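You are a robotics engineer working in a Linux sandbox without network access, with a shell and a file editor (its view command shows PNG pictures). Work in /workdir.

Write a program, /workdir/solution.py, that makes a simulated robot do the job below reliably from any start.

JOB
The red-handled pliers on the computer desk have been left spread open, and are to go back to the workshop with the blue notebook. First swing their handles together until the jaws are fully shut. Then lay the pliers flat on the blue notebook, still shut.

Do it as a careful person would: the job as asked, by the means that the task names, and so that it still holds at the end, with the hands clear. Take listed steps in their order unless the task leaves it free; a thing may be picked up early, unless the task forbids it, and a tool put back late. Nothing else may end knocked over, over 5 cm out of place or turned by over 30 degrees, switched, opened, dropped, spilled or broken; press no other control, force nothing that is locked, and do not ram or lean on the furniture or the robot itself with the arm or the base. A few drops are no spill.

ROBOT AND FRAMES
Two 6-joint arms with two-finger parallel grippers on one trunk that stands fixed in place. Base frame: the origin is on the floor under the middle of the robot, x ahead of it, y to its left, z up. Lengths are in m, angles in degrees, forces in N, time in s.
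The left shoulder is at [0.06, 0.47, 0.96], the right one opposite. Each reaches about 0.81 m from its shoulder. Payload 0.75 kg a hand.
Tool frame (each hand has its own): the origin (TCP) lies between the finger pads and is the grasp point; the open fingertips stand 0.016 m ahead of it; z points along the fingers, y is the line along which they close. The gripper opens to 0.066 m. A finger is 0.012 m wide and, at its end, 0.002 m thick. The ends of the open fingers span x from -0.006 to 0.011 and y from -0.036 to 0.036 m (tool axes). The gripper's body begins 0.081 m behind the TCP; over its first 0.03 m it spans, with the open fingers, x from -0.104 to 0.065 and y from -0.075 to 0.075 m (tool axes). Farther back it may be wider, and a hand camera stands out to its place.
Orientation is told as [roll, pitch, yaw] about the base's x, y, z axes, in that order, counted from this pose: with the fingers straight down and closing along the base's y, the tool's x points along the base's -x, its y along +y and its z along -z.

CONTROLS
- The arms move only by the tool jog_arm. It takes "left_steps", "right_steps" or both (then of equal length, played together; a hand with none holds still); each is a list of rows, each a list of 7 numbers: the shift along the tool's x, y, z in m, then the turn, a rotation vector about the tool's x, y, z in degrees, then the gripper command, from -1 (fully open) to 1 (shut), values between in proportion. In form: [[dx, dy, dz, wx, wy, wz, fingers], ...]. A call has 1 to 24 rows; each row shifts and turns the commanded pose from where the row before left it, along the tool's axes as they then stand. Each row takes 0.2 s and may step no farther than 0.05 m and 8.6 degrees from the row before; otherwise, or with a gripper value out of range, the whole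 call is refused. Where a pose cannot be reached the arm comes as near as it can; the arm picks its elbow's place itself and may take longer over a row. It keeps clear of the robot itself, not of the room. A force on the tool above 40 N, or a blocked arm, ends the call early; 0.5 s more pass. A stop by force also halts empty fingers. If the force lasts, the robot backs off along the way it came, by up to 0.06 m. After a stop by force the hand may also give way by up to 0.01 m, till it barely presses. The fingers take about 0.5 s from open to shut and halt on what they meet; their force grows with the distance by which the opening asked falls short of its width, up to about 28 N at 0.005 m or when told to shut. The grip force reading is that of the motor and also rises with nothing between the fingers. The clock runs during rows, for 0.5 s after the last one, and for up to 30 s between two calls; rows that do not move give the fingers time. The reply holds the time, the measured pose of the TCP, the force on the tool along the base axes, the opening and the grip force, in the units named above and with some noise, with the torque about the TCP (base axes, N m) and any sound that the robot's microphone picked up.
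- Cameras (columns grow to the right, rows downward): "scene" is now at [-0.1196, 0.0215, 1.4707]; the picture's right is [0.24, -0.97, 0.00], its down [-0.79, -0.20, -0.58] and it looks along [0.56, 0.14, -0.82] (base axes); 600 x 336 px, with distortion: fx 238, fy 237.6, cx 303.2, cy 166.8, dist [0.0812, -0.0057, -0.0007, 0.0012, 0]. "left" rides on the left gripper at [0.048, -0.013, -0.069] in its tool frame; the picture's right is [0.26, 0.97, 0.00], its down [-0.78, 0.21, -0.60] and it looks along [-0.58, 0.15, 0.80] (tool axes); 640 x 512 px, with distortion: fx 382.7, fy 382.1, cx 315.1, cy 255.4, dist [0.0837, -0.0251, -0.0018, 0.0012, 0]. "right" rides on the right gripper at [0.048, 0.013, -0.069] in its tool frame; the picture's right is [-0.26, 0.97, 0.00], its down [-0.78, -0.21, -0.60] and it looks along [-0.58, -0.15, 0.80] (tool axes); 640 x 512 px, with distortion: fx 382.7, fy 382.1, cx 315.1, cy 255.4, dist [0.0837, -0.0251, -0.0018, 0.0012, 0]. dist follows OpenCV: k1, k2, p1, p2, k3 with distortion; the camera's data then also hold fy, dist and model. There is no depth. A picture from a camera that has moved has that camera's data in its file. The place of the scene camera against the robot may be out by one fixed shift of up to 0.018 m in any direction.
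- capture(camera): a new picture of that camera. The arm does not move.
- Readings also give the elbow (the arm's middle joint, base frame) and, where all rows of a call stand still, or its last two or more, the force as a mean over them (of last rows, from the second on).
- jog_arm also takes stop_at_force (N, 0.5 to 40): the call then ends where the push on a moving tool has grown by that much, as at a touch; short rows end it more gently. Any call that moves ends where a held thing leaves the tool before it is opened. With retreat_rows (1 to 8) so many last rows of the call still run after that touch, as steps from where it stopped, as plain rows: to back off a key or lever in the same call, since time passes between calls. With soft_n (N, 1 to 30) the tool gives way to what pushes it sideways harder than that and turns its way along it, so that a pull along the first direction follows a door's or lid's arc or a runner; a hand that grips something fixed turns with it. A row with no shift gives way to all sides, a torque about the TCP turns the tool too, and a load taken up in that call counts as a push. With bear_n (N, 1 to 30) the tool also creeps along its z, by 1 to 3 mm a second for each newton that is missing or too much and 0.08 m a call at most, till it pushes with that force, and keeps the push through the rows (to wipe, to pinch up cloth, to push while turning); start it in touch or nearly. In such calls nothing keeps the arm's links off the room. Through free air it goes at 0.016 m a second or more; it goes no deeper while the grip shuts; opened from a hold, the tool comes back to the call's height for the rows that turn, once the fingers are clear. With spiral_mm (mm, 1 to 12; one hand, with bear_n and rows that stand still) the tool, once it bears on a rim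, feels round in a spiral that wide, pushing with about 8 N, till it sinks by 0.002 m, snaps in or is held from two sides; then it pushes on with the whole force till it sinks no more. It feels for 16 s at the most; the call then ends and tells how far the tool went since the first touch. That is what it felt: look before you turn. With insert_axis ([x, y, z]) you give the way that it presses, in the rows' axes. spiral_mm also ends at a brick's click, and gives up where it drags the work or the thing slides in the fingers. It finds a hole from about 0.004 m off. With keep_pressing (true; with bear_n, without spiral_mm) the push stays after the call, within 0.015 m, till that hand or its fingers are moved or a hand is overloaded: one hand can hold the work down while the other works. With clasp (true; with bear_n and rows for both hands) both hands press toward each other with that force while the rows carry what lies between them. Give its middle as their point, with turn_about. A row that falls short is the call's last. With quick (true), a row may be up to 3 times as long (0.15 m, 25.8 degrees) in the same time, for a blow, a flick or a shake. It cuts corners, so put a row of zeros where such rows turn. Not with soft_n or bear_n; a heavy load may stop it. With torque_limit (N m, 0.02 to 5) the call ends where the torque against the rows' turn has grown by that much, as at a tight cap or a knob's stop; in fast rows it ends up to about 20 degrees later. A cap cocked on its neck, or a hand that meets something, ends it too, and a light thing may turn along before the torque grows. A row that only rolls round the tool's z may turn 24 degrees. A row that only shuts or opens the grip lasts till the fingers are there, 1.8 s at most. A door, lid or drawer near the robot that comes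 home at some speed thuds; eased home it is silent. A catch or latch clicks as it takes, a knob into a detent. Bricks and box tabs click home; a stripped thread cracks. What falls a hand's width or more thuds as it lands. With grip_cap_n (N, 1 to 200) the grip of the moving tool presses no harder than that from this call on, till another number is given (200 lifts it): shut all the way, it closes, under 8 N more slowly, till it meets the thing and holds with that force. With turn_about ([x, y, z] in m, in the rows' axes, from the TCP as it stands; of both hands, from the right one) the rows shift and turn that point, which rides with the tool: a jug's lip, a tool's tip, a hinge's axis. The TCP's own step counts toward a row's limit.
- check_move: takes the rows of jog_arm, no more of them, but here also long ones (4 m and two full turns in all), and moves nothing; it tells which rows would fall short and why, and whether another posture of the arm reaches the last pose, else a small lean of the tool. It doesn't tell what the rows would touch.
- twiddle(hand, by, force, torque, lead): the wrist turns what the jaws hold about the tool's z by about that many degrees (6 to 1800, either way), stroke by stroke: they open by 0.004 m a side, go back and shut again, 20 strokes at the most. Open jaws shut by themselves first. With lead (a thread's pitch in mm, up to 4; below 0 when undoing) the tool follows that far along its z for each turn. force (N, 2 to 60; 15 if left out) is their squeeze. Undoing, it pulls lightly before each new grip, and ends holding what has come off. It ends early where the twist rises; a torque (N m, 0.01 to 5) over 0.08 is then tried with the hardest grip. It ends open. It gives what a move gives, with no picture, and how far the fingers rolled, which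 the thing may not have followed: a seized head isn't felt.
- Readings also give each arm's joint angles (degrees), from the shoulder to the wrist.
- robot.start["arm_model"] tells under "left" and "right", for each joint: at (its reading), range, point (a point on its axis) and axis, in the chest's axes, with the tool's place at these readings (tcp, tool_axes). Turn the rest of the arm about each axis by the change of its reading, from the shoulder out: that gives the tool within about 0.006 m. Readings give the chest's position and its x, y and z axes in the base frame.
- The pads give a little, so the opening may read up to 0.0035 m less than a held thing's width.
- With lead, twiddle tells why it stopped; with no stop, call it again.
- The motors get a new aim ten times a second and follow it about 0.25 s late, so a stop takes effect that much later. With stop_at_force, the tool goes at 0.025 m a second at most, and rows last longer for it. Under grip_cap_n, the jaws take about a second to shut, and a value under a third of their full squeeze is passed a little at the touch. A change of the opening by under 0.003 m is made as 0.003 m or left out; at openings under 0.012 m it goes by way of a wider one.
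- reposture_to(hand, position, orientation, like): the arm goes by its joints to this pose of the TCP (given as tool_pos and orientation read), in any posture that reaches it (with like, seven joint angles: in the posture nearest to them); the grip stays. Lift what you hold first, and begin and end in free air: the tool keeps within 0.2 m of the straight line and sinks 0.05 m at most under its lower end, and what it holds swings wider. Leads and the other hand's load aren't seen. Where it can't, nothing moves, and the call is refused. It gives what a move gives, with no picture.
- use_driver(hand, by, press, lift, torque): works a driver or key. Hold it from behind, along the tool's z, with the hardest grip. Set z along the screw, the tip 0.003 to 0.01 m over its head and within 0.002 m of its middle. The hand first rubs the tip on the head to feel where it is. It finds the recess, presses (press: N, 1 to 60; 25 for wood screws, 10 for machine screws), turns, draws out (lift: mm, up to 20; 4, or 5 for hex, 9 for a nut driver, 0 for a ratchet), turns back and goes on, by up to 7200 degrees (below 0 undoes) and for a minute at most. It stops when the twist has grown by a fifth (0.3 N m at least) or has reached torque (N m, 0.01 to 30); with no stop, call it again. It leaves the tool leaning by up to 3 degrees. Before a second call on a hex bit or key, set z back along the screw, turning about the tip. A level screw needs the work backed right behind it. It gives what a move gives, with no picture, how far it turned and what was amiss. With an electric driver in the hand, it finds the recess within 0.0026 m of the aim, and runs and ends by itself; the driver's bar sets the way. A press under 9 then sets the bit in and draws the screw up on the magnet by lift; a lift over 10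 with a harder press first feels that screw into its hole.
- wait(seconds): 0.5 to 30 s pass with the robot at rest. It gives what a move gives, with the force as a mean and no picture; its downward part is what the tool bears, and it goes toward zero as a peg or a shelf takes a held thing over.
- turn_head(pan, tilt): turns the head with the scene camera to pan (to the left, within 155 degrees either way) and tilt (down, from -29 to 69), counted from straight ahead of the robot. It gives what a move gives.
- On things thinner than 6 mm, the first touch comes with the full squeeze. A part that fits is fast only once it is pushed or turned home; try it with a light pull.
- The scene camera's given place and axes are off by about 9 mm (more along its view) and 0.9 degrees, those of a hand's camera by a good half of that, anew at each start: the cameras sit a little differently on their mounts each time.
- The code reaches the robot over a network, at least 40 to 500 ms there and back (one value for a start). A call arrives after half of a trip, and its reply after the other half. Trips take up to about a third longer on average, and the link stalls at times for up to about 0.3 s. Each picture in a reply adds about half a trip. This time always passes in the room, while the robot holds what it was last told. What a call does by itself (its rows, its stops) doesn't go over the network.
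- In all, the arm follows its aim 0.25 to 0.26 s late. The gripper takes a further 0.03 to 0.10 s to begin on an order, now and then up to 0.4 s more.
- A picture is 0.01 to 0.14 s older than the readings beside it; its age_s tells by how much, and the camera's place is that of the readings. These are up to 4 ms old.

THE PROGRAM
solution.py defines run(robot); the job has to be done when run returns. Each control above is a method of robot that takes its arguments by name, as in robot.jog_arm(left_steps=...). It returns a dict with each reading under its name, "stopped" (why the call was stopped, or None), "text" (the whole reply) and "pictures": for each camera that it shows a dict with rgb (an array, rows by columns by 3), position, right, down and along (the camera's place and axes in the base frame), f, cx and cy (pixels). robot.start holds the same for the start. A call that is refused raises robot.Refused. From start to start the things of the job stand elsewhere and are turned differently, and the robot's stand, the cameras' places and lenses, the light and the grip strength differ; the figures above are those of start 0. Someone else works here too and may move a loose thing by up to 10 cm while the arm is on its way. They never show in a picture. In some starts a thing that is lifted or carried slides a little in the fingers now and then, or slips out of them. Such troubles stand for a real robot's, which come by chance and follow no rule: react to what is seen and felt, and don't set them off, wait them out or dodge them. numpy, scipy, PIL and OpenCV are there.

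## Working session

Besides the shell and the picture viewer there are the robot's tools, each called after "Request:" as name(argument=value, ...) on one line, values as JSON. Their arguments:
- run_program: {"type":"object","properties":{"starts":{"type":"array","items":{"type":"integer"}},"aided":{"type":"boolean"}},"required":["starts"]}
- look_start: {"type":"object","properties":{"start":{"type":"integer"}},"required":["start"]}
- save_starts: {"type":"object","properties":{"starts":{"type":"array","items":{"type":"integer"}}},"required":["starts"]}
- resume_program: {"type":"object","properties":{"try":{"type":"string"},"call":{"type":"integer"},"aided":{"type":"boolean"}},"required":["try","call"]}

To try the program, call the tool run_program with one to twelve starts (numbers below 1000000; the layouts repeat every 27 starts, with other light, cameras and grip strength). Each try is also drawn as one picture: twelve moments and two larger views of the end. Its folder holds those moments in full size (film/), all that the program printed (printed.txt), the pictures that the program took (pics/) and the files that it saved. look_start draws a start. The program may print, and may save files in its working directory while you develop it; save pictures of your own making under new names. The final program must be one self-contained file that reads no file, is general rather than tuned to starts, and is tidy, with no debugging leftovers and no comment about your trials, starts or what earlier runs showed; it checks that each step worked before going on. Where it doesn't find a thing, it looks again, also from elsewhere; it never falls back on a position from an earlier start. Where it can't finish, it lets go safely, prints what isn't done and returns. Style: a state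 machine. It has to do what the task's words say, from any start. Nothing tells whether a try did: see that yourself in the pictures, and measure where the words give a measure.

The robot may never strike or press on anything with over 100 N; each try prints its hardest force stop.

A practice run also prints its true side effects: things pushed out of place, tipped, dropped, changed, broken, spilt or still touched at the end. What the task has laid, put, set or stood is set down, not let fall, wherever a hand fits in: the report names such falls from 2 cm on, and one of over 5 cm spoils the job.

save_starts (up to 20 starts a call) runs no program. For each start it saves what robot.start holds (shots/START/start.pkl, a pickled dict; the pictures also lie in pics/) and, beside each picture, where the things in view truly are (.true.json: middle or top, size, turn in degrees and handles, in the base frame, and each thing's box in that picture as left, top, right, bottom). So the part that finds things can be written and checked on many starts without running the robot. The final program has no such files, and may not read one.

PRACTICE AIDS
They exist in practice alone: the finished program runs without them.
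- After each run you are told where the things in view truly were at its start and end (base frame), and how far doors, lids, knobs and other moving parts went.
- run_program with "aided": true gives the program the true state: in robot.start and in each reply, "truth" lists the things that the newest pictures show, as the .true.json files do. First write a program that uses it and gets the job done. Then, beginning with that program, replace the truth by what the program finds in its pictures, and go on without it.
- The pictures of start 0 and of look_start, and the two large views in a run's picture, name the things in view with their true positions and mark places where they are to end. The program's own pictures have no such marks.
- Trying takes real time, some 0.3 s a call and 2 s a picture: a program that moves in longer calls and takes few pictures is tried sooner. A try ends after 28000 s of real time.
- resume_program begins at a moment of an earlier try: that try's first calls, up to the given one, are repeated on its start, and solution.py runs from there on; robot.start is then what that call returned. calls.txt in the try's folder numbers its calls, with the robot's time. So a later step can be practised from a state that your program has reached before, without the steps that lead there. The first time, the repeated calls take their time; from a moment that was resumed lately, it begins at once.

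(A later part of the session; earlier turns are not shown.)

View /workdir/work/a.png

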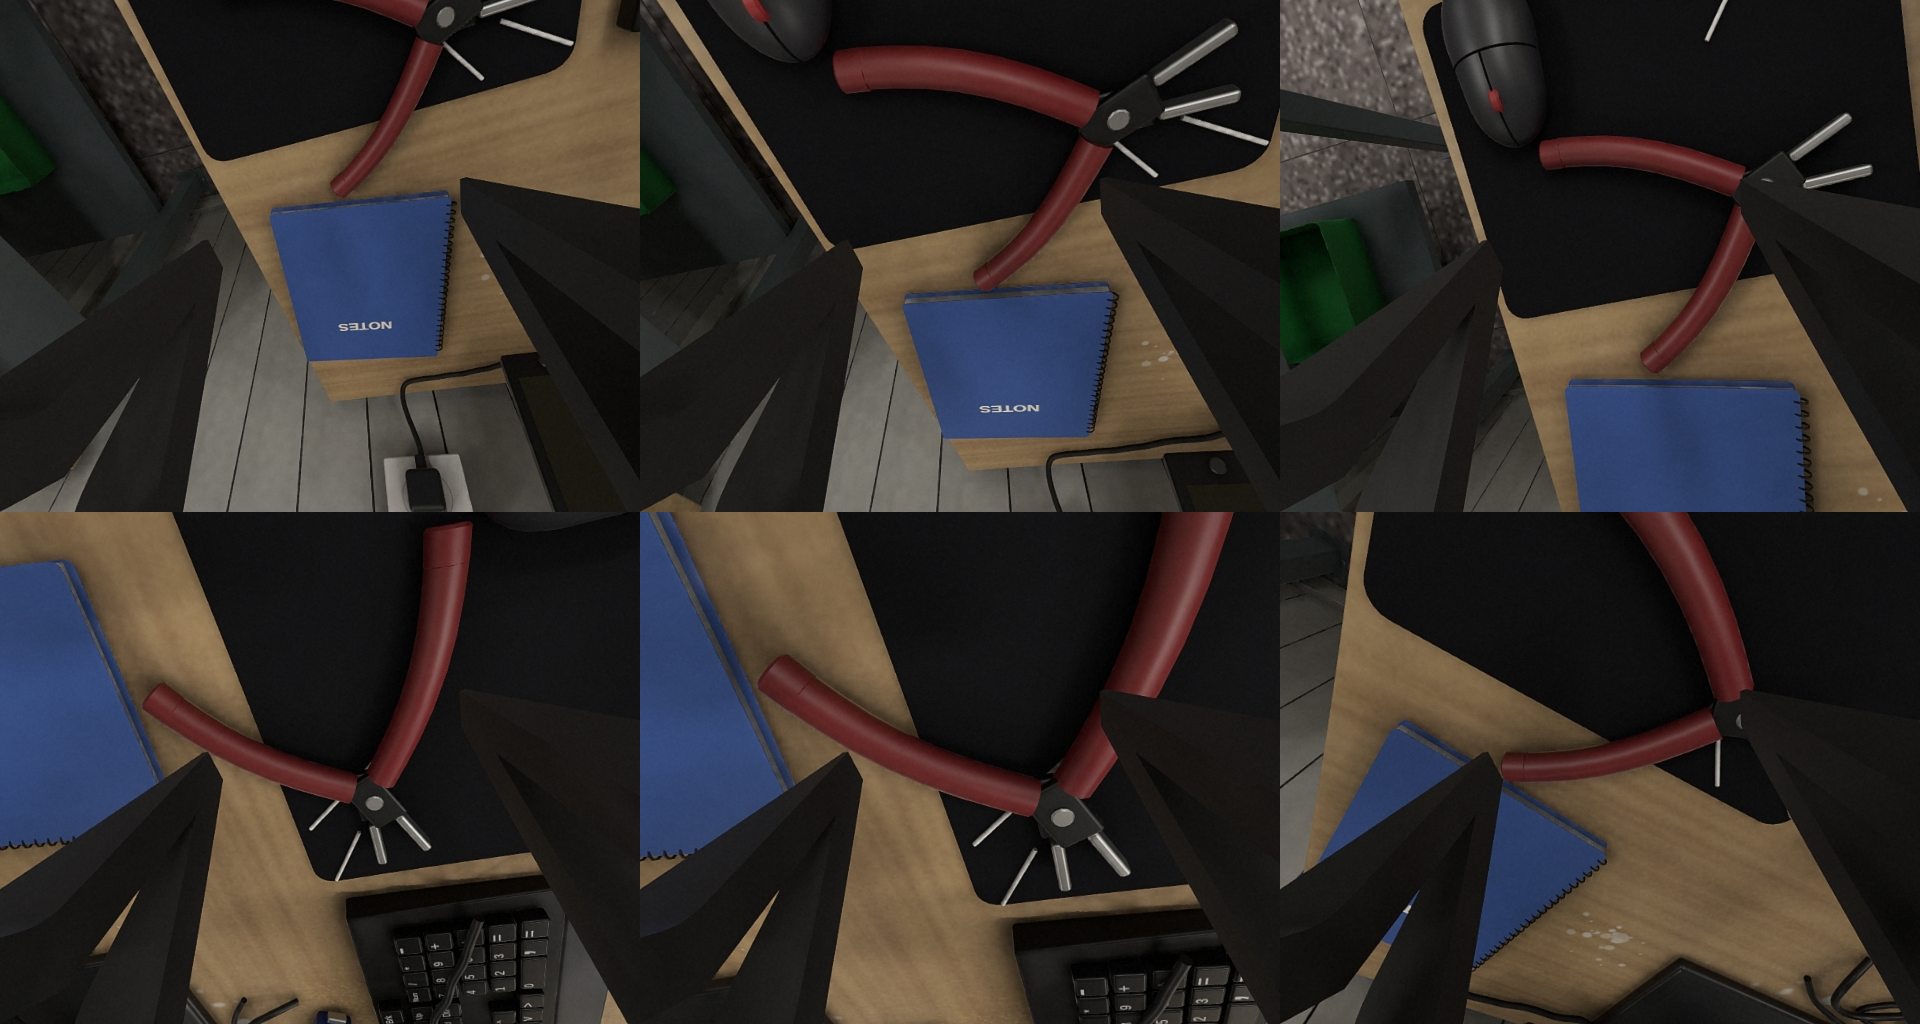

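```bash
cd /workdir; cat > work/geo.py <<'EOF'
import numpy as np, cv2
def project(pic,P):
    P=np.asarray(P,float).reshape(-1,3)-pic['position']
    x=P@pic['right'];y=P@pic['down'];z=P@pic['along']
    z=np.where(z>1e-3,z,np.nan)
    x=x/z;y=y/z
    k1,k2,p1,p2,k3=pic['dist'];r2=x*x+y*y
    k=1+k1*r2+k2*r2**2+k3*r2**3
    xd=x*k+2*p1*x*y+p2*(r2+2*x*x);yd=y*k+p1*(r2+2*y*y)+2*p2*x*y
    uv=np.stack([pic['f']*xd+pic['cx'],pic['fy']*yd+pic['cy']],1)
    uv[r2>3]=np.nan
    return uv
def ortho(pic,z,x0,x1,y0,y1,res=0.0005):
    xs=np.arange(x1,x0,-res);ys=np.arange(y1,y0,-res)
    X,Y=np.meshgrid(xs,ys,indexing='ij')
    uv=project(pic,np.stack([X.ravel(),Y.ravel(),np.full(X.size,z)],1))
    uv=np.nan_to_num(uv,nan=-1).astype(np.float32).reshape(*X.shape,2)
    return cv2.remap(pic['rgb'],uv[...,0],uv[...,1],cv2.INTER_LINEAR)
def grid(im,x0,x1,y0,y1,res,step=0.02):
    im=im.copy()
    for x in np.arange(np.ceil(x0/step)*step,x1,step):
        r=int(round((x1-x)/res));cv2.line(im,(0,r),(im.shape[1],r),(90,90,90),1);cv2.putText(im,'%.2f'%x,(0,r),0,0.4,(255,255,0),1)
    for y in np.arange(np.ceil(y0/step)*step,y1,step):
        c=int(round((y1-y)/res));cv2.line(im,(c,0),(c,im.shape[0]),(90,90,90),1);cv2.putText(im,'%.2f'%y,(c-15,10),0,0.33,(255,255,0),1)
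    return im
EOF
python3 -c "
import sys;sys.path.insert(0,'work')
from geo import *
import pickle
c=pickle.load(open('runs/003_start0/caps.pkl','rb'))
b=(0.30,0.56,-0.25,0.02)
ims=[grid(ortho(x['pictures']['right'],0.764,*b),*b,0.0005)[:,:,::-1] for x in c]
cv2.imwrite('work/a.png',np.vstack([np.hstack(ims[:3]),np.hstack(ims[3:])]))
"
```

```text
(no output)
```

View /workdir/work/a.png

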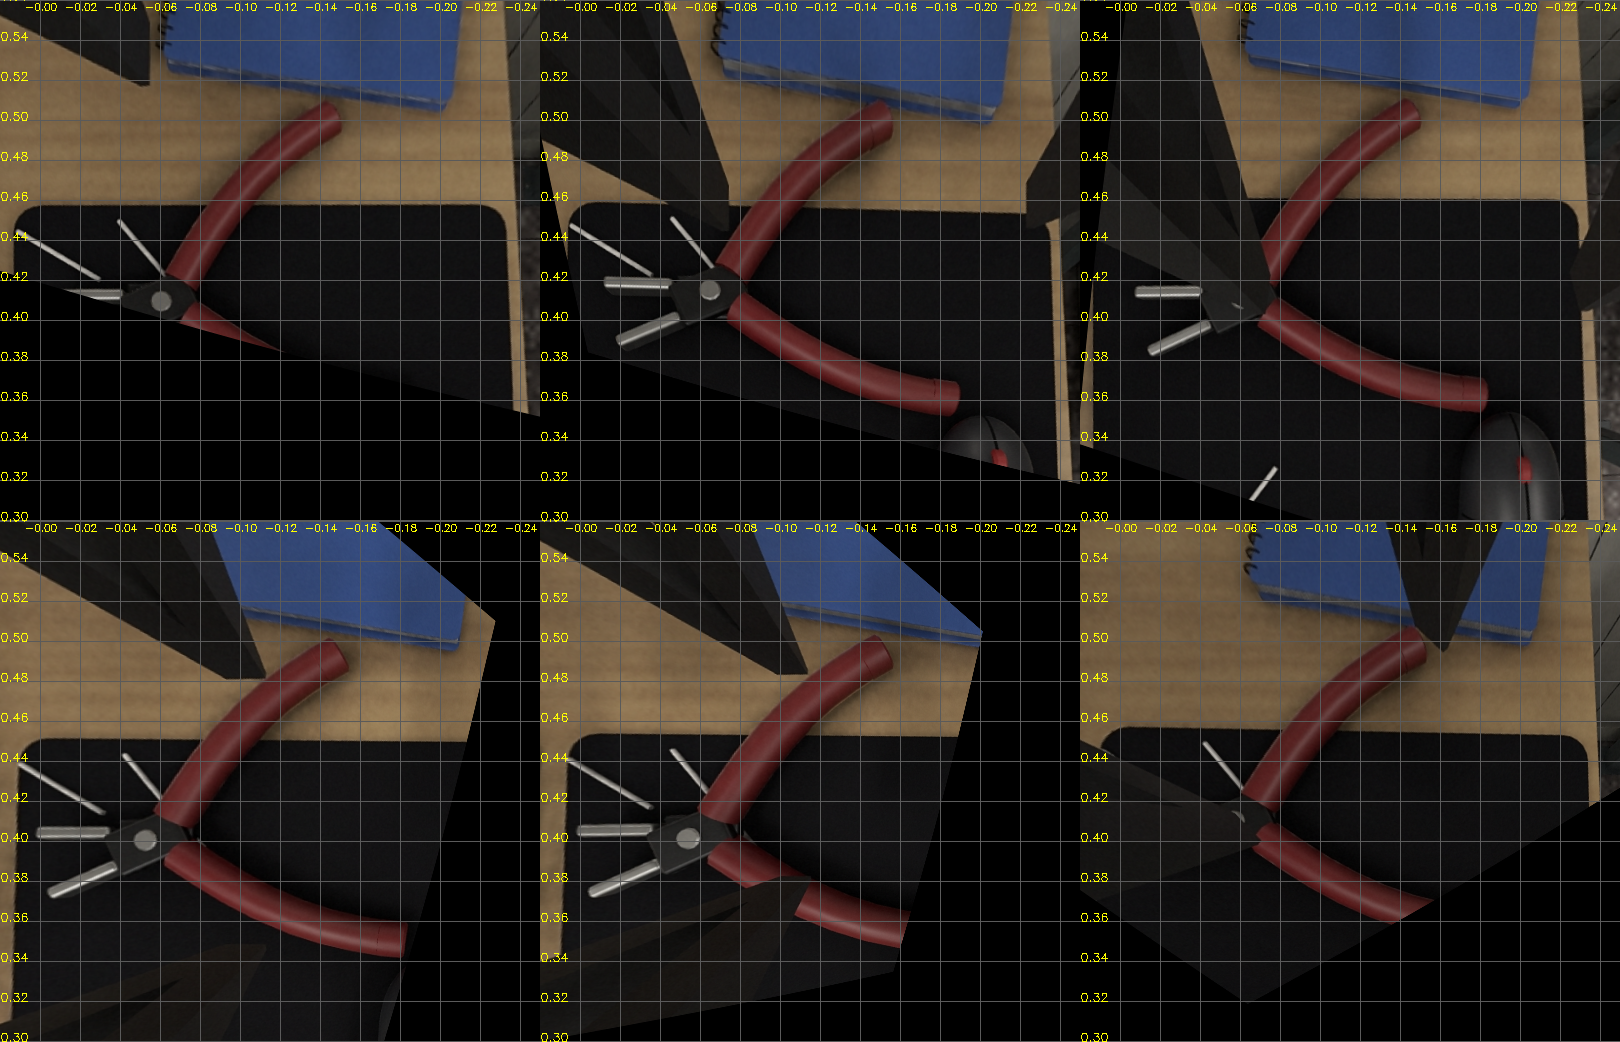

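```bash
cd /workdir; cat > work/lib.py <<'EOF'
import numpy as np, pickle
from scipy.spatial.transform import Rotation as Rot
R0=np.diag([-1.,1,-1])
def rot(o): return Rot.from_euler('xyz',o,degrees=True).as_matrix()@R0
LOG=[]
class Arm:
    def __init__(s,robot,side):
        s.r=robot;s.side=side;s.last=robot.start
        s.p=np.array(robot.start[side+'_tool_pos']);s.R=rot(robot.start[side+'_orientation']);s.g=-1
    def get(s,k): return np.array(s.last[s.side+'_'+k])
    def rows(s,p,R,g,step=0.04,astep=8):
        p=np.array(p,float)
        rv=Rot.from_matrix(s.R.T@R).as_rotvec(degrees=True)
        n=int(max(1,np.ceil(np.linalg.norm(p-s.p)/step),np.ceil(np.linalg.norm(rv)/astep)))
        rows=[];Rc=s.R.copy()
        for i in range(n):
            rows.append([*(Rc.T@(p-s.p)/n),*(rv/n),g])
            Rc=Rc@Rot.from_rotvec(rv/n,degrees=True).as_matrix()
        return [[float(x) for x in r] for r in rows]
    def move(s,p=None,R=None,g=None,step=0.04,hold=0,**kw):
        g=s.g if g is None else g
        p=s.p if p is None else p
        R=s.R if R is None else R
        rows=s.rows(p,R,g,step)+[[0,0,0,0,0,0,g]]*hold
        for i in range(0,len(rows),24):
            s.last=s.r.jog_arm(**{s.side+'_steps':rows[i:i+24]},**kw)
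        s.p=np.array(p,float);s.R=R;s.g=g
        print(s.side[0],'cmd',np.round(p,4),'got',s.get('tool_pos'),s.get('orientation'),'F',s.get('contact_force'),s.last['stopped'],'op',s.get('opening'),s.get('grasp_force'))
        return s.last
    def go(s,p,R,step=0.04,n=3,tol=0.001):
        p=np.array(p,float)
        s.move(s.p+(p-s.get('tool_pos')) if np.linalg.norm(p-s.p)<0.03 else p,R,step=step)
        for i in range(n):
            e=p-s.get('tool_pos')
            if np.linalg.norm(e)<tol:break
            s.move(s.p+e,R)
    def cap(s,tag='',cam=None):
        c=s.r.capture(camera=cam or s.side)
        c['read']={k:v for k,v in s.last.items() if k not in('pictures','truth','text')}
        c['tag']=tag
        LOG.append(c)
        T={t['name']:t for t in c.get('truth',[])}
        h=T.get("pliers' moving handle",{});p=T.get('pliers',{})
        print('CAP',len(LOG)-1,tag,'angle',h.get('now'),'pivot',h.get('pivot'),'axis',h.get('axis'),'yaw',p.get('yaw'),'foot',p.get('foot_top_z'))
        pickle.dump(LOG,open('caps.pkl','wb'))
        return c
EOF
cat > work/show.py <<'EOF'
import sys,pickle,cv2,numpy as np
c=pickle.load(open(sys.argv[1]+'/caps.pkl','rb'))
idx=[int(a) for a in sys.argv[2:]] or range(len(c))
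ims=[]
for i in idx:
    p=list(c[i]['pictures'].values())[0]
    im=cv2.resize(np.ascontiguousarray((255*(p['rgb'][:,:,::-1]/255.)**0.7).astype(np.uint8)),(480,384),interpolation=cv2.INTER_AREA)
    cv2.putText(im,f"{i} {c[i].get('tag','')}",(5,20),0,0.6,(0,255,255),2);ims.append(im)
while len(ims)%3: ims.append(ims[0]*0)
cv2.imwrite('work/a.png',np.vstack([np.hstack(ims[i:i+3]) for i in range(0,len(ims),3)]))
EOF
cat work/lib.py > solution.py; cat >> solution.py <<'EOF'
def run(robot):
    A=Arm(robot,'right')
    pv=np.array([0.402,-0.067,0])
    yaw=102.5;R=rot((0,0,yaw));ax=R[:,0]
    g=pv+0.014*ax
    A.move(g+(0,0,0.88),R)
    A.go(g+(0,0,0.82),R);A.cap('0.82')
    A.go(g+(0,0,0.795),R);A.cap('0.795')
    A.go(g+(0,0,0.775),R,step=0.01);A.cap('0.775')
    A.move(g=1,hold=3);A.cap('shut')
    A.move(A.p+(0,0,0.05),step=0.01);A.cap('lift')
    A.move(A.p+(0,0,-0.05),step=0.01)
    A.move(g=-1,hold=3);A.cap('open')
EOF
```

```text
(no output)
```

Request:
run_program(starts=[0], aided=true)

```text
start 0: the program ran to its end; ended at 23 s after 22 calls; force stops 0; side effects: mouse mat is still touched; picture: runs/004_start0/film.png
truly, at the start (base frame, m): pliers' moving handle middle [0.46, -0.116, 0.762], turned to 24.9 degrees (shut 0.0, open 25.0); pliers middle [0.385, -0.114, 0.764], turned 90.0 degrees; notebook middle [0.629, -0.165, 0.756], turned -98.0 degrees; keyboard enter key middle [0.374, 0.211, 0.774], slid to -0.0 (shut 0.0, open 0.003); loose data lead middle [0.458, 0.184, 0.778]; loose cable tie middle [0.438, -0.025, 0.754]; loose cable tie middle [0.428, -0.078, 0.754]; computer keyboard middle [0.363, 0.263, 0.765], turned -92.0 degrees; video plug middle [0.503, 0.187, 0.758], turned -30.0 degrees; mouse mat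 middle [0.359, -0.13, 0.751], turned 0.0 degrees; computer mouse middle [0.3, -0.21, 0.77], turned 0.0 degrees; monitor power button middle [0.701, -0.02, 0.809], slid to -0.0 (shut 0.0, open 0.003); keyboard F3 key middle [0.445, 0.402, 0.777], slid to -0.0 (shut 0.0, open 0.003); computer monitor middle [0.709, 0.215, 0.932], turned -90.0 degrees; keyboard F2 key middle [0.445, 0.422, 0.777], slid to -0.0 (shut 0.0, open 0.003)
truly, at the end (base frame, m): pliers' moving handle middle [0.45, -0.136, 0.762], turned to 0.1 degrees (shut 0.0, open 25.0); pliers middle [0.392, -0.129, 0.762], turned 103.0 degrees; notebook middle [0.629, -0.165, 0.756], turned -98.0 degrees; loose cable tie middle [0.428, -0.078, 0.754]; loose cable tie middle [0.438, -0.025, 0.754]; mouse mat middle [0.359, -0.13, 0.751], turned 0.0 degrees; computer mouse middle [0.3, -0.21, 0.77], turned 0.0 degrees; desk upper drawer middle [0.402, -0.055, 0.542], slid to 0.0 (shut 0.0, open 0.362); loose data lead middle [0.458, 0.184, 0.778]; keyboard enter key middle [0.374, 0.211, 0.774], slid to -0.0 (shut 0.0, open 0.003); video plug middle [0.503, 0.187, 0.758], turned -30.0 degrees; monitor power button middle [0.701, -0.02, 0.809], slid to -0.0 (shut 0.0, open 0.003); computer keyboard middle [0.363, 0.263, 0.765], turned -92.0 degrees; computer monitor cord middle [0.782, -0.053, 0.778]; keyboard F3 key middle [0.445, 0.402, 0.777], slid to -0.0 (shut 0.0, open 0.003); computer monitor middle [0.709, 0.215, 0.932], turned -90.0 degrees
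truly, parts that move: pliers' moving handle turns from 0 (shut) to 25 (open) degrees: 24.9 at the start, 0.1 to 24.9 on the way, 0.1 at the end; keyboard enter key slides from 0 (shut) to 3 (open) mm: -0 at the start, -0 to -0 on the way, -0 at the end; monitor power button slides from 0 (shut) to 3 (open) mm: -0 at the start, -0 to -0 on the way, -0 at the end; keyboard F3 key slides from 0 (shut) to 3 (open) mm: -0 at the start, -0 to -0 on the way, -0 at the end; keyboard F2 key slides from 0 (shut) to 3 (open) mm: -0 at the start, -0 to -0 on the way, -0 at the end; desk upper drawer slides from 0 (shut) to 362 (open) mm: 0 at the start, 0 to 0 on the way, 0 at the end
.5   0.2 101.8] F [-13.8 -16.4  -0.7] None op 0.066 0.1
r cmd [ 0.405  -0.0807  0.82  ] got [ 0.4079 -0.0804  0.8262] [ -0.8   0.2 102.5] F [1.7 2.1 5.5] None op 0.066 0.0
r cmd [ 0.4022 -0.0809  0.8138] got [ 0.4065 -0.0811  0.819 ] [-8.000e-01  1.000e-01  1.025e+02] F [2.2 1.7 5. ] None op 0.066 0.0
r cmd [ 0.4007 -0.0805  0.8148] got [ 0.4049 -0.0816  0.8174] [ -0.6   0.3 102.6] F [2.9 2.4 4.2] None op 0.066 0.1
r cmd [ 0.4008 -0.0796  0.8174] got [ 0.4038 -0.0809  0.8175] [ -0.6   0.3 102.6] F [-4.6 -5.6  2.5] None op 0.066 0.1
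CAP 0 0.82 angle 24.9 pivot [0.41, -0.078, 0.764] axis [0.02, -0.03, 1.0] yaw 90.0 foot [0.748, 0.779]
r cmd [ 0.4021 -0.0793  0.7949] got [ 0.405  -0.0795  0.8004] [ -0.7   0.3 102.6] F [-1.6 -0.2  4.1] None op 0.066 0.1
r cmd [ 0.4021 -0.0805  0.7895] got [ 0.4055 -0.0793  0.7958] [-8.000e-01  1.000e-01  1.026e+02] F [1.1 2.7 5.2] None op 0.066 0.0
r cmd [ 0.4016 -0.0819  0.7887] got [ 0.4045 -0.0806  0.7927] [ -0.7   0.2 102.6] F [2.5 4.2 5. ] None op 0.066 0.2
r cmd [ 0.4021 -0.0819  0.791 ] got [ 0.4045 -0.0809  0.7924] [ -0.7   0.3 102.6] F [-2.5 -2.1  3.4] None op 0.066 0.1
CAP 1 0.795 angle 24.9 pivot [0.41, -0.078, 0.764] axis [0.02, -0.03, 1.0] yaw 90.0 foot [0.748, 0.779]
r cmd [ 0.4027 -0.0817  0.7736] got [ 0.4062 -0.0811  0.779 ] [ -0.8   0.2 102.5] F [0.8 1.7 4.8] None op 0.066 0.1
r cmd [ 0.4015 -0.0813  0.7696] got [ 0.4063 -0.0811  0.775 ] [-8.000e-01  1.000e-01  1.025e+02] F [2.8 3.  4.8] None op 0.066 0.0
r cmd [ 0.4002 -0.0808  0.7696] got [ 0.4058 -0.0809  0.7745] [-8.000e-01  1.000e-01  1.025e+02] F [2.3 2.7 4.9] None op 0.066 0.1
CAP 2 0.775 angle 24.9 pivot [0.41, -0.078, 0.764] axis [0.02, -0.03, 1.0] yaw 90.0 foot [0.748, 0.779]
r cmd [ 0.4002 -0.0808  0.7696] got [ 0.4048 -0.0815  0.7736] [ -0.7   0.4 102.5] F [ 0.1 -0.3  5.9] None op 0.0216 27.7
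CAP 3 shut angle 0.1 pivot [0.409, -0.089, 0.762] axis [-0.04, 0.01, 1.0] yaw 103.0 foot [0.747, 0.776]
r cmd [ 0.4002 -0.0808  0.8196] got [ 0.3978 -0.0892  0.7944] [  1.7   2.1 102.4] F [  0.9   0.7 -11.2] None op 0.0216 28.2
CAP 4 lift angle 0.1 pivot [0.403, -0.098, 0.783] axis [-0.01, 0.05, 1.0] yaw 102.0 foot [0.769, 0.801]
r cmd [ 0.4002 -0.0808  0.7696] got [ 0.4046 -0.0808  0.774 ] [ -0.7   0.3 102.5] F [0.7 0.1 4.3] None op 0.0216 27.7
r cmd [ 0.4002 -0.0808  0.7696] got [ 0.4043 -0.0812  0.7726] [ -0.7   0.3 102.5] F [3.2 3.5 3.9] None op 0.0656 0.1
CAP 5 open angle 0.1 pivot [0.409, -0.089, 0.762] axis [0.0, 0.0, 1.0] yaw 103.0 foot [0.75, 0.775]
```

```bash
cd /workdir; python3 work/show.py runs/004_start0
```

```text
(no output)
```

View /workdir/work/a.png

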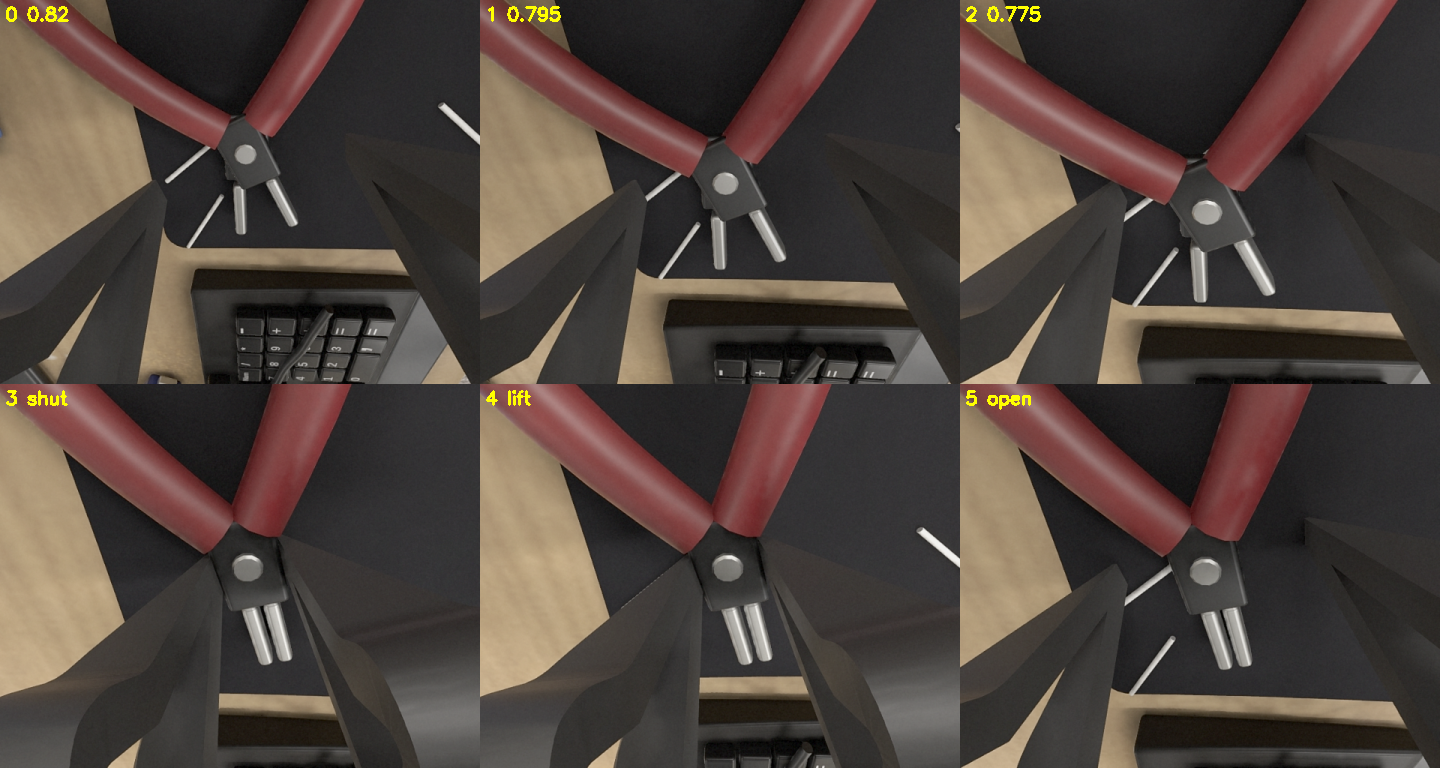

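```bash
cd /workdir; cat work/lib.py > solution.py; cat >> solution.py <<'EOF'
def run(robot):
    A=Arm(robot,'right')
    pv=np.array([0.402,-0.067,0])
    yaw=102.5;R=rot((0,0,yaw));ax=R[:,0]
    g=pv+0.017*ax+0.0015*R[:,1]*-1
    A.move(g+(0,0,0.88),R)
    A.go(g+(0,0,0.80),R)
    A.go(g+(0,0,0.776),R,step=0.01);A.cap('0.776')
    for w in (0.058,0.053,0.048,0.043,0.038,0.033,0.028):
        A.move(g=1-2*w/0.066,hold=2);A.cap('w%.3f'%w)
    A.move(g=1,hold=3);A.cap('shut')
    A.move(g=-1,hold=3)
    A.move(A.p+(0,0,0.08))
EOF
```

```text
(no output)
```

Request:
run_program(starts=[0], aided=true)

```text
start 0: the program ran to its end; ended at 33 s after 28 calls; force stops 0; side effects: none; picture: runs/005_start0/film.png
truly, at the start (base frame, m): pliers' moving handle middle [0.46, -0.116, 0.762], turned to 24.9 degrees (shut 0.0, open 25.0); pliers middle [0.385, -0.114, 0.764], turned 90.0 degrees; notebook middle [0.629, -0.165, 0.756], turned -98.0 degrees; keyboard enter key middle [0.374, 0.211, 0.774], slid to -0.0 (shut 0.0, open 0.003); loose data lead middle [0.458, 0.184, 0.778]; loose cable tie middle [0.438, -0.025, 0.754]; loose cable tie middle [0.428, -0.078, 0.754]; computer keyboard middle [0.363, 0.263, 0.765], turned -92.0 degrees; video plug middle [0.503, 0.187, 0.758], turned -30.0 degrees; mouse mat middle [0.359, -0.13, 0.751], turned 0.0 degrees; computer mouse middle [0.3, -0.21, 0.77], turned 0.0 degrees; monitor power button middle [0.701, -0.02, 0.809], slid to -0.0 (shut 0.0, open 0.003); keyboard F3 key middle [0.445, 0.402, 0.777], slid to -0.0 (shut 0.0, open 0.003); computer monitor middle [0.709, 0.215, 0.932], turned -90.0 degrees; keyboard F2 key middle [0.445, 0.422, 0.777], slid to -0.0 (shut 0.0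, open 0.003)
truly, at the end (base frame, m): pliers' moving handle middle [0.45, -0.139, 0.762], turned to -0.0 degrees (shut 0.0, open 25.0); pliers middle [0.393, -0.13, 0.762], turned 101.0 degrees; notebook middle [0.629, -0.165, 0.756], turned -98.0 degrees; loose cable tie middle [0.424, -0.075, 0.754]; mouse mat middle [0.359, -0.13, 0.751], turned 0.0 degrees; loose cable tie middle [0.438, -0.025, 0.754]; loose cable tie middle [0.299, -0.071, 0.754]; computer mouse middle [0.3, -0.21, 0.77], turned 0.0 degrees; keyboard enter key middle [0.374, 0.211, 0.774], slid to -0.0 (shut 0.0, open 0.003); loose data lead middle [0.458, 0.184, 0.778]; desk upper drawer middle [0.402, -0.055, 0.542], slid to 0.0 (shut 0.0, open 0.362); monitor power button middle [0.701, -0.02, 0.809], slid to -0.0 (shut 0.0, open 0.003); video plug middle [0.503, 0.187, 0.758], turned -30.0 degrees; computer keyboard middle [0.363, 0.263, 0.765], turned -92.0 degrees; computer monitor cord middle [0.782, -0.053, 0.778]; computer monitor plug middle [0.825, -0.15, 0.87], turned -90.0 degrees
truly, parts that move: pliers' moving handle turns from 0 (shut) to 25 (open) degrees: 24.9 at the start, -0 to 24.9 on the way, -0 at the end; keyboard enter key slides from 0 (shut) to 3 (open) mm: -0 at the start, -0 to -0 on the way, -0 at the end; monitor power button slides from 0 (shut) to 3 (open) mm: -0 at the start, -0 to -0 on the way, -0 at the end; keyboard F3 key slides from 0 (shut) to 3 (open) mm: -0 at the start, -0 to -0 on the way, -0 at the end; keyboard F2 key slides from 0 (shut) to 3 (open) mm: -0 at the start, -0 to -0 on the way, -0 at the end; desk upper drawer slides from 0 (shut) to 362 (open) mm: 0 at the start, 0 to 0 on the way, 0 at the end
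-11.3 -12.9   5.4] None op 0.066 0.1
r cmd [ 0.4062 -0.0818  0.7739] got [ 0.4082 -0.0823  0.7752] [ -0.2   0.6 102.4] F [-3.1 -2.4  3.5] None op 0.066 0.0
r cmd [ 0.4052 -0.0828  0.7747] got [ 0.4082 -0.0824  0.7748] [ -0.2   0.5 102.4] F [5.8 6.  2.5] None op 0.066 0.1
CAP 0 0.776 angle 24.9 pivot [0.41, -0.078, 0.764] axis [0.02, -0.03, 1.0] yaw 90.0 foot [0.748, 0.779]
r cmd [ 0.4052 -0.0828  0.7747] got [ 0.4075 -0.0833  0.773 ] [ -0.2   0.6 102.4] F [5.3 6.4 2.2] None op 0.058 0.1
CAP 1 w0.058 angle 24.9 pivot [0.41, -0.078, 0.764] axis [0.02, -0.03, 1.0] yaw 90.0 foot [0.748, 0.779]
r cmd [ 0.4052 -0.0828  0.7747] got [ 0.4073 -0.0838  0.7721] [-1.000e-01  7.000e-01  1.024e+02] F [0.1 1.1 1.4] None op 0.0532 0.2
CAP 2 w0.053 angle 24.0 pivot [0.41, -0.079, 0.764] axis [0.02, -0.03, 1.0] yaw 90.0 foot [0.748, 0.779]
r cmd [ 0.4052 -0.0828  0.7747] got [ 0.4071 -0.0839  0.7719] [-1.000e-01  7.000e-01  1.024e+02] F [ 0.  -0.9  0.9] None op 0.048 0.1
CAP 3 w0.048 angle 15.1 pivot [0.41, -0.082, 0.764] axis [0.02, -0.03, 1.0] yaw 94.0 foot [0.749, 0.779]
r cmd [ 0.4052 -0.0828  0.7747] got [ 0.4071 -0.084   0.7718] [-1.000e-01  7.000e-01  1.024e+02] F [-0.2 -0.3  1.1] None op 0.0432 0.1
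CAP 4 w0.043 angle 15.1 pivot [0.41, -0.082, 0.764] axis [0.02, -0.03, 1.0] yaw 94.0 foot [0.749, 0.779]
r cmd [ 0.4052 -0.0828  0.7747] got [ 0.407  -0.0841  0.7717] [-1.000e-01  8.000e-01  1.024e+02] F [-0.3 -0.1  0.3] None op 0.0378 0.1
CAP 5 w0.038 angle 5.8 pivot [0.411, -0.084, 0.764] axis [0.01, -0.02, 1.0] yaw 98.0 foot [0.749, 0.778]
r cmd [ 0.4052 -0.0828  0.7747] got [ 0.4067 -0.0839  0.7717] [-1.000e-01  6.000e-01  1.025e+02] F [ 0.  -0.4  0.1] None op 0.0332 1.1
CAP 6 w0.033 angle 4.5 pivot [0.411, -0.084, 0.763] axis [0.01, -0.02, 1.0] yaw 98.0 foot [0.749, 0.777]
r cmd [ 0.4052 -0.0828  0.7747] got [ 0.4064 -0.0844  0.7717] [1.000e-01 8.000e-01 1.025e+02] F [-6.5 -7.3  0.6] None op 0.028 0.1
CAP 7 w0.028 angle -0.0 pivot [0.411, -0.09, 0.762] axis [0.0, 0.0, 1.0] yaw 100.0 foot [0.75, 0.775]
r cmd [ 0.4052 -0.0828  0.7747] got [ 0.4066 -0.0841  0.7721] [1.000e-01 6.000e-01 1.024e+02] F [1.4 1.9 2.5] None op 0.0218 27.9
CAP 8 shut angle -0.0 pivot [0.411, -0.09, 0.762] axis [-0.05, 0.01, 1.0] yaw 101.0 foot [0.746, 0.777]
r cmd [ 0.4052 -0.0828  0.7747] got [ 0.4078 -0.0843  0.7721] [ -0.2   0.7 102.5] F [-0.8 -0.1  0.7] None op 0.0658 0.0
r cmd [ 0.4052 -0.0828  0.8547] got [ 0.4048 -0.089   0.8325] [  1.5   2.1 102.3] F [ 0.4 -0.2 -8. ] None op 0.0658 0.0
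```

```bash
cd /workdir; python3 work/show.py runs/005_start0
```

```text
(no output)
```

View /workdir/work/a.png

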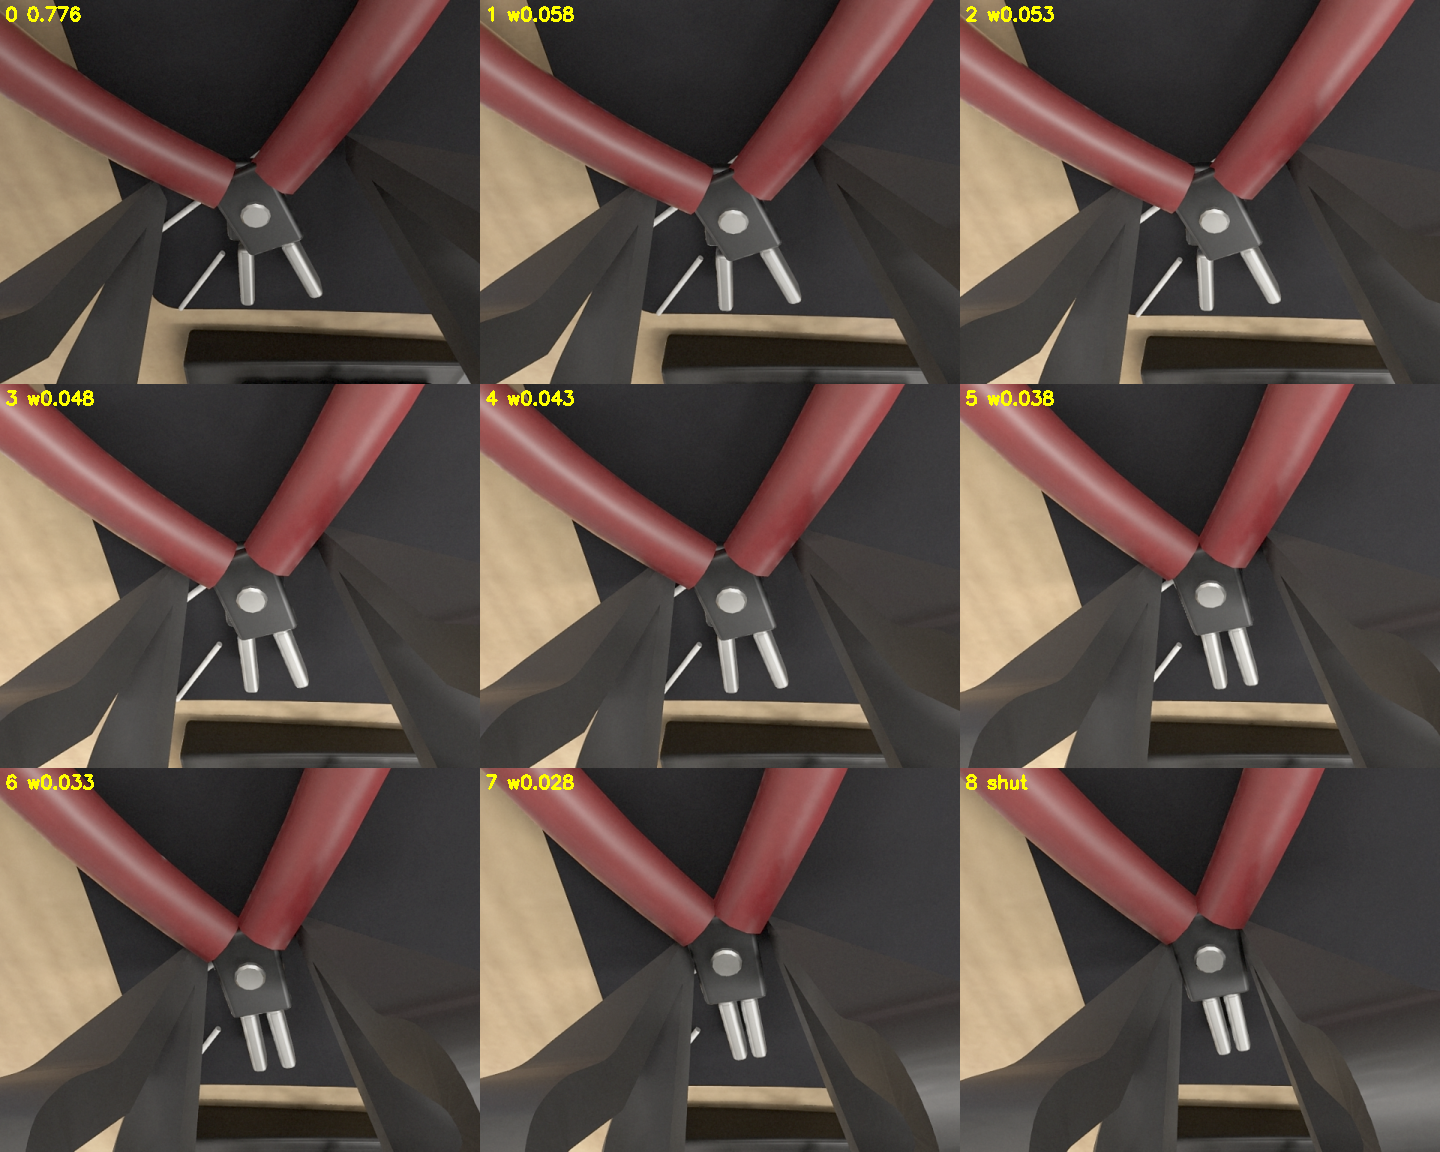

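```bash
cd /workdir; cat > work/t1.py <<'EOF'
import pickle,numpy as np,cv2,sys
sys.path.insert(0,'work')
from lib import rot
from geo import *
ims=[]
for s in range(27):
    d=pickle.load(open(f'shots/{s}/start.pkl','rb'))
    p=d['pictures']['right'];R=rot(d['right_orientation']);t=np.array(d['right_tool_pos'])
    if s<12: print(s,p['rgb'].shape,p['f'],p['cx'],p['cy'],p['dist'],np.round(R.T@(p['position']-t),4),np.round(R.T@p['along'],3),np.round(R.T@p['right'],3),'| scene',d['pictures']['scene']['f'],d['pictures']['scene']['position'])
    im=(255*(p['rgb'][:,:,::-1]/255.)**0.6).astype(np.uint8).copy()
    for x in(-0.006,0.006):
        for y in(-0.033,0.033):
            uv=project(p,t+R@np.array([x,y,0.016]))[0]
            cv2.circle(im,tuple(int(round(a)) for a in uv),3,(0,255,255),-1)
    im=cv2.resize(im,(400,320),interpolation=cv2.INTER_AREA)
    cv2.putText(im,str(s),(5,20),0,0.7,(0,255,255),2);ims.append(im)
cv2.imwrite('work/a.png',np.vstack([np.hstack(ims[i:i+4]) for i in range(0,12,4)]))
EOF
python3 work/t1.py
```

```text
0 (512, 640, 3) 382.7 315.1 255.4 [ 0.0837 -0.0251 -0.0018  0.0012  0.    ] [ 0.0482  0.0126 -0.0686] [-0.577 -0.152  0.802] [-0.256  0.967 -0.001] | scene 238.0 [-0.1196  0.0215  1.4707]
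1 (512, 640, 3) 382.7 315.1 255.4 [ 0.0837 -0.0251 -0.0018  0.0012  0.    ] [ 0.0476  0.0122 -0.0691] [-0.577 -0.154  0.802] [-0.257  0.967  0.001] | scene 211.0 [-0.1129 -0.0185  1.4775]
2 (512, 640, 3) 382.7 315.1 255.4 [ 0.0837 -0.0251 -0.0018  0.0012  0.    ] [ 0.0483  0.0125 -0.0687] [-0.578 -0.154  0.802] [-0.256  0.967  0.001] | scene 233.8 [-0.1118 -0.0365  1.4856]
3 (512, 640, 3) 382.7 315.1 255.4 [ 0.0837 -0.0251 -0.0018  0.0012  0.    ] [ 0.0483  0.0125 -0.0686] [-0.576 -0.151  0.803] [-0.256  0.967 -0.002] | scene 204.8 [-0.1118 -0.0148  1.478 ]
4 (512, 640, 3) 382.7 315.1 255.4 [ 0.0837 -0.0251 -0.0018  0.0012  0.    ] [ 0.048   0.0126 -0.0688] [-0.576 -0.154  0.803] [-0.257  0.967  0.001] | scene 202.3 [-0.1189 -0.0521  1.4862]
5 (512, 640, 3) 382.7 315.1 255.4 [ 0.0837 -0.0251 -0.0018  0.0012  0.    ] [ 0.0483  0.0127 -0.0688] [-0.577 -0.153  0.802] [-0.256  0.967  0.001] | scene 238.9 [-0.1273 -0.0535  1.4777]
6 (512, 640, 3) 382.7 315.1 255.4 [ 0.0837 -0.0251 -0.0018  0.0012  0.    ] [ 0.0482  0.0124 -0.0687] [-0.577 -0.152  0.802] [-0.254  0.967  0.001] | scene 246.1 [-0.1038 -0.0102  1.4883]
7 (512, 640, 3) 382.7 315.1 255.4 [ 0.0837 -0.0251 -0.0018  0.0012  0.    ] [ 0.0477  0.0124 -0.0688] [-0.577 -0.152  0.802] [-0.256  0.967 -0.001] | scene 270.1 [-0.1292  0.0152  1.4606]
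8 (512, 640, 3) 382.7 315.1 255.4 [ 0.0837 -0.0251 -0.0018  0.0012  0.    ] [ 0.0477  0.0129 -0.0691] [-0.576 -0.153  0.803] [-0.257  0.967  0.   ] | scene 233.4 [-0.1064 -0.0055  1.4839]
9 (512, 640, 3) 382.7 315.1 255.4 [ 0.0837 -0.0251 -0.0018  0.0012  0.    ] [ 0.0476  0.0124 -0.0688] [-0.577 -0.152  0.803] [-0.256  0.967 -0.001] | scene 256.1 [-1.1510e-01  1.0000e-03  1.4727e+00]
10 (512, 640, 3) 382.7 315.1 255.4 [ 0.0837 -0.0251 -0.0018  0.0012  0.    ] [ 0.0482  0.0127 -0.0688] [-0.576 -0.152  0.803] [-0.254  0.967  0.001] | scene 238.1 [-0.122  -0.0239  1.4689]
11 (512, 640, 3) 382.7 315.1 255.4 [ 0.0837 -0.0251 -0.0018  0.0012  0.    ] [ 0.0478  0.0124 -0.0688] [-0.576 -0.152  0.803] [-0.255  0.967  0.   ] | scene 222.5 [-0.1299 -0.0473  1.4711]
```

View /workdir/work/a.png

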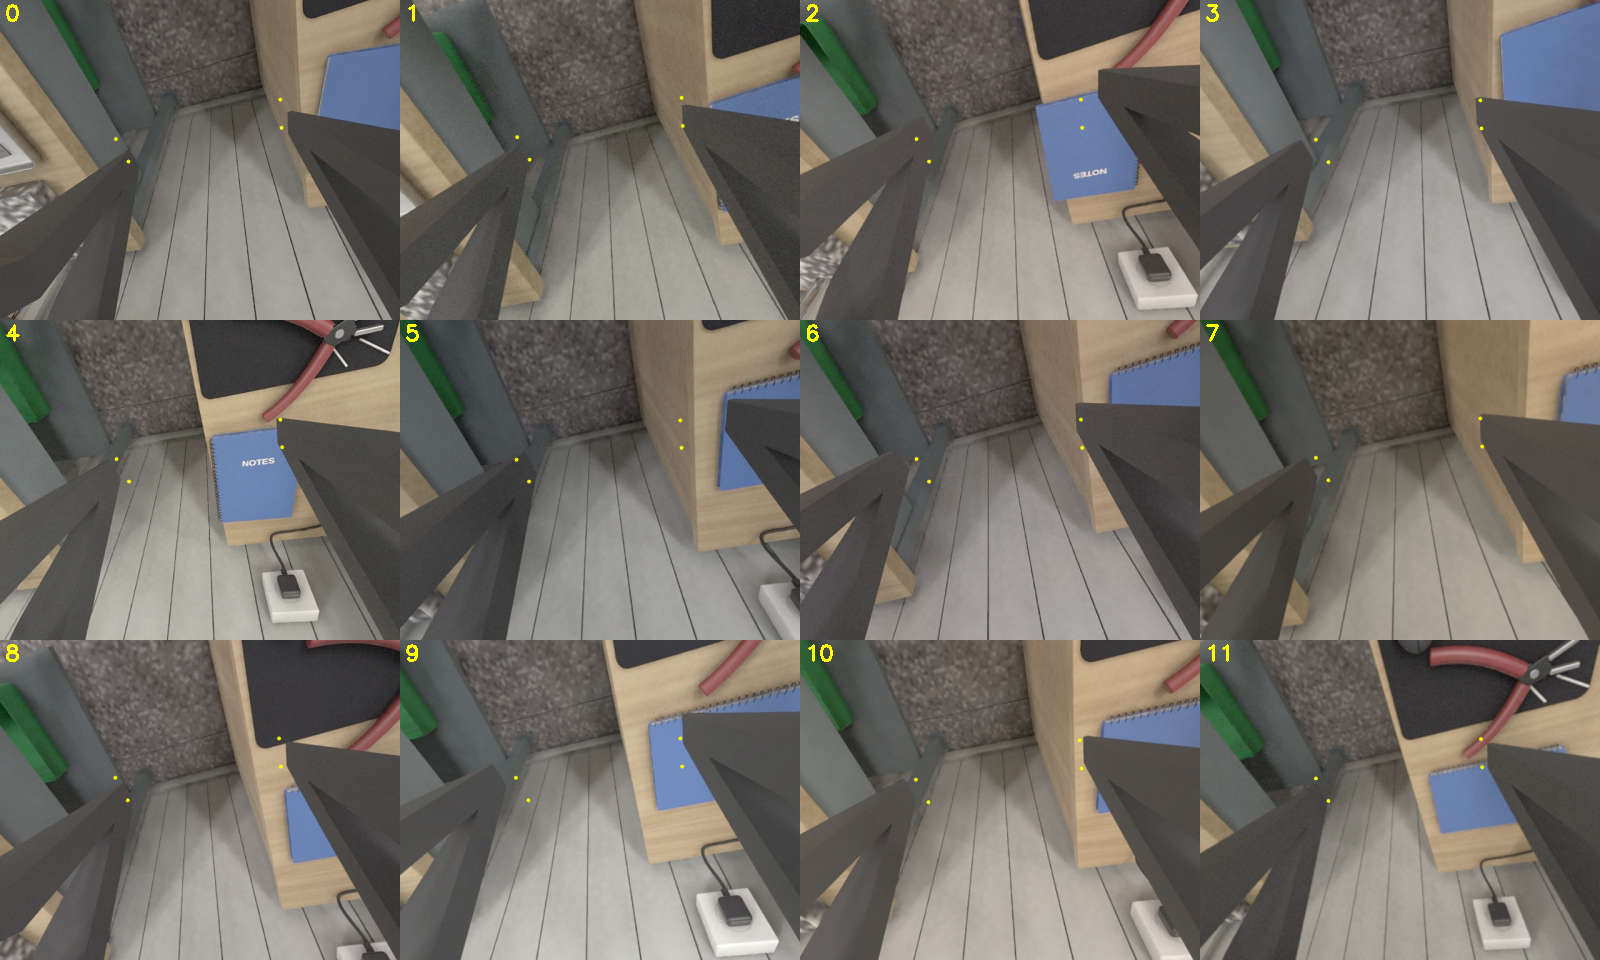

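```bash
cd /workdir; cat > work/t1.py <<'EOF'
import pickle,numpy as np,cv2,sys
ims=[]
for s in (3,5):
    d=pickle.load(open(f'shots/{s}/start.pkl','rb'))
    p=d['pictures']['right']
    im=(255*(p['rgb'][:,:,::-1]/255.)**0.6).astype(np.uint8)[100:420]
    im=cv2.resize(im,None,fx=2,fy=2,interpolation=cv2.INTER_CUBIC)
    for u in range(0,640,50): cv2.putText(im,str(u),(2*u,12),0,0.4,(0,255,255),1);cv2.line(im,(2*u,0),(2*u,20),(0,255,255))
    for v in range(100,420,50): cv2.putText(im,str(v),(0,2*(v-100)),0,0.4,(0,255,255),1);cv2.line(im,(0,2*(v-100)),(20,2*(v-100)),(0,255,255))
    ims.append(im)
cv2.imwrite('work/a.png',np.vstack(ims))
EOF
python3 work/t1.py
```

```text
(no output)
```

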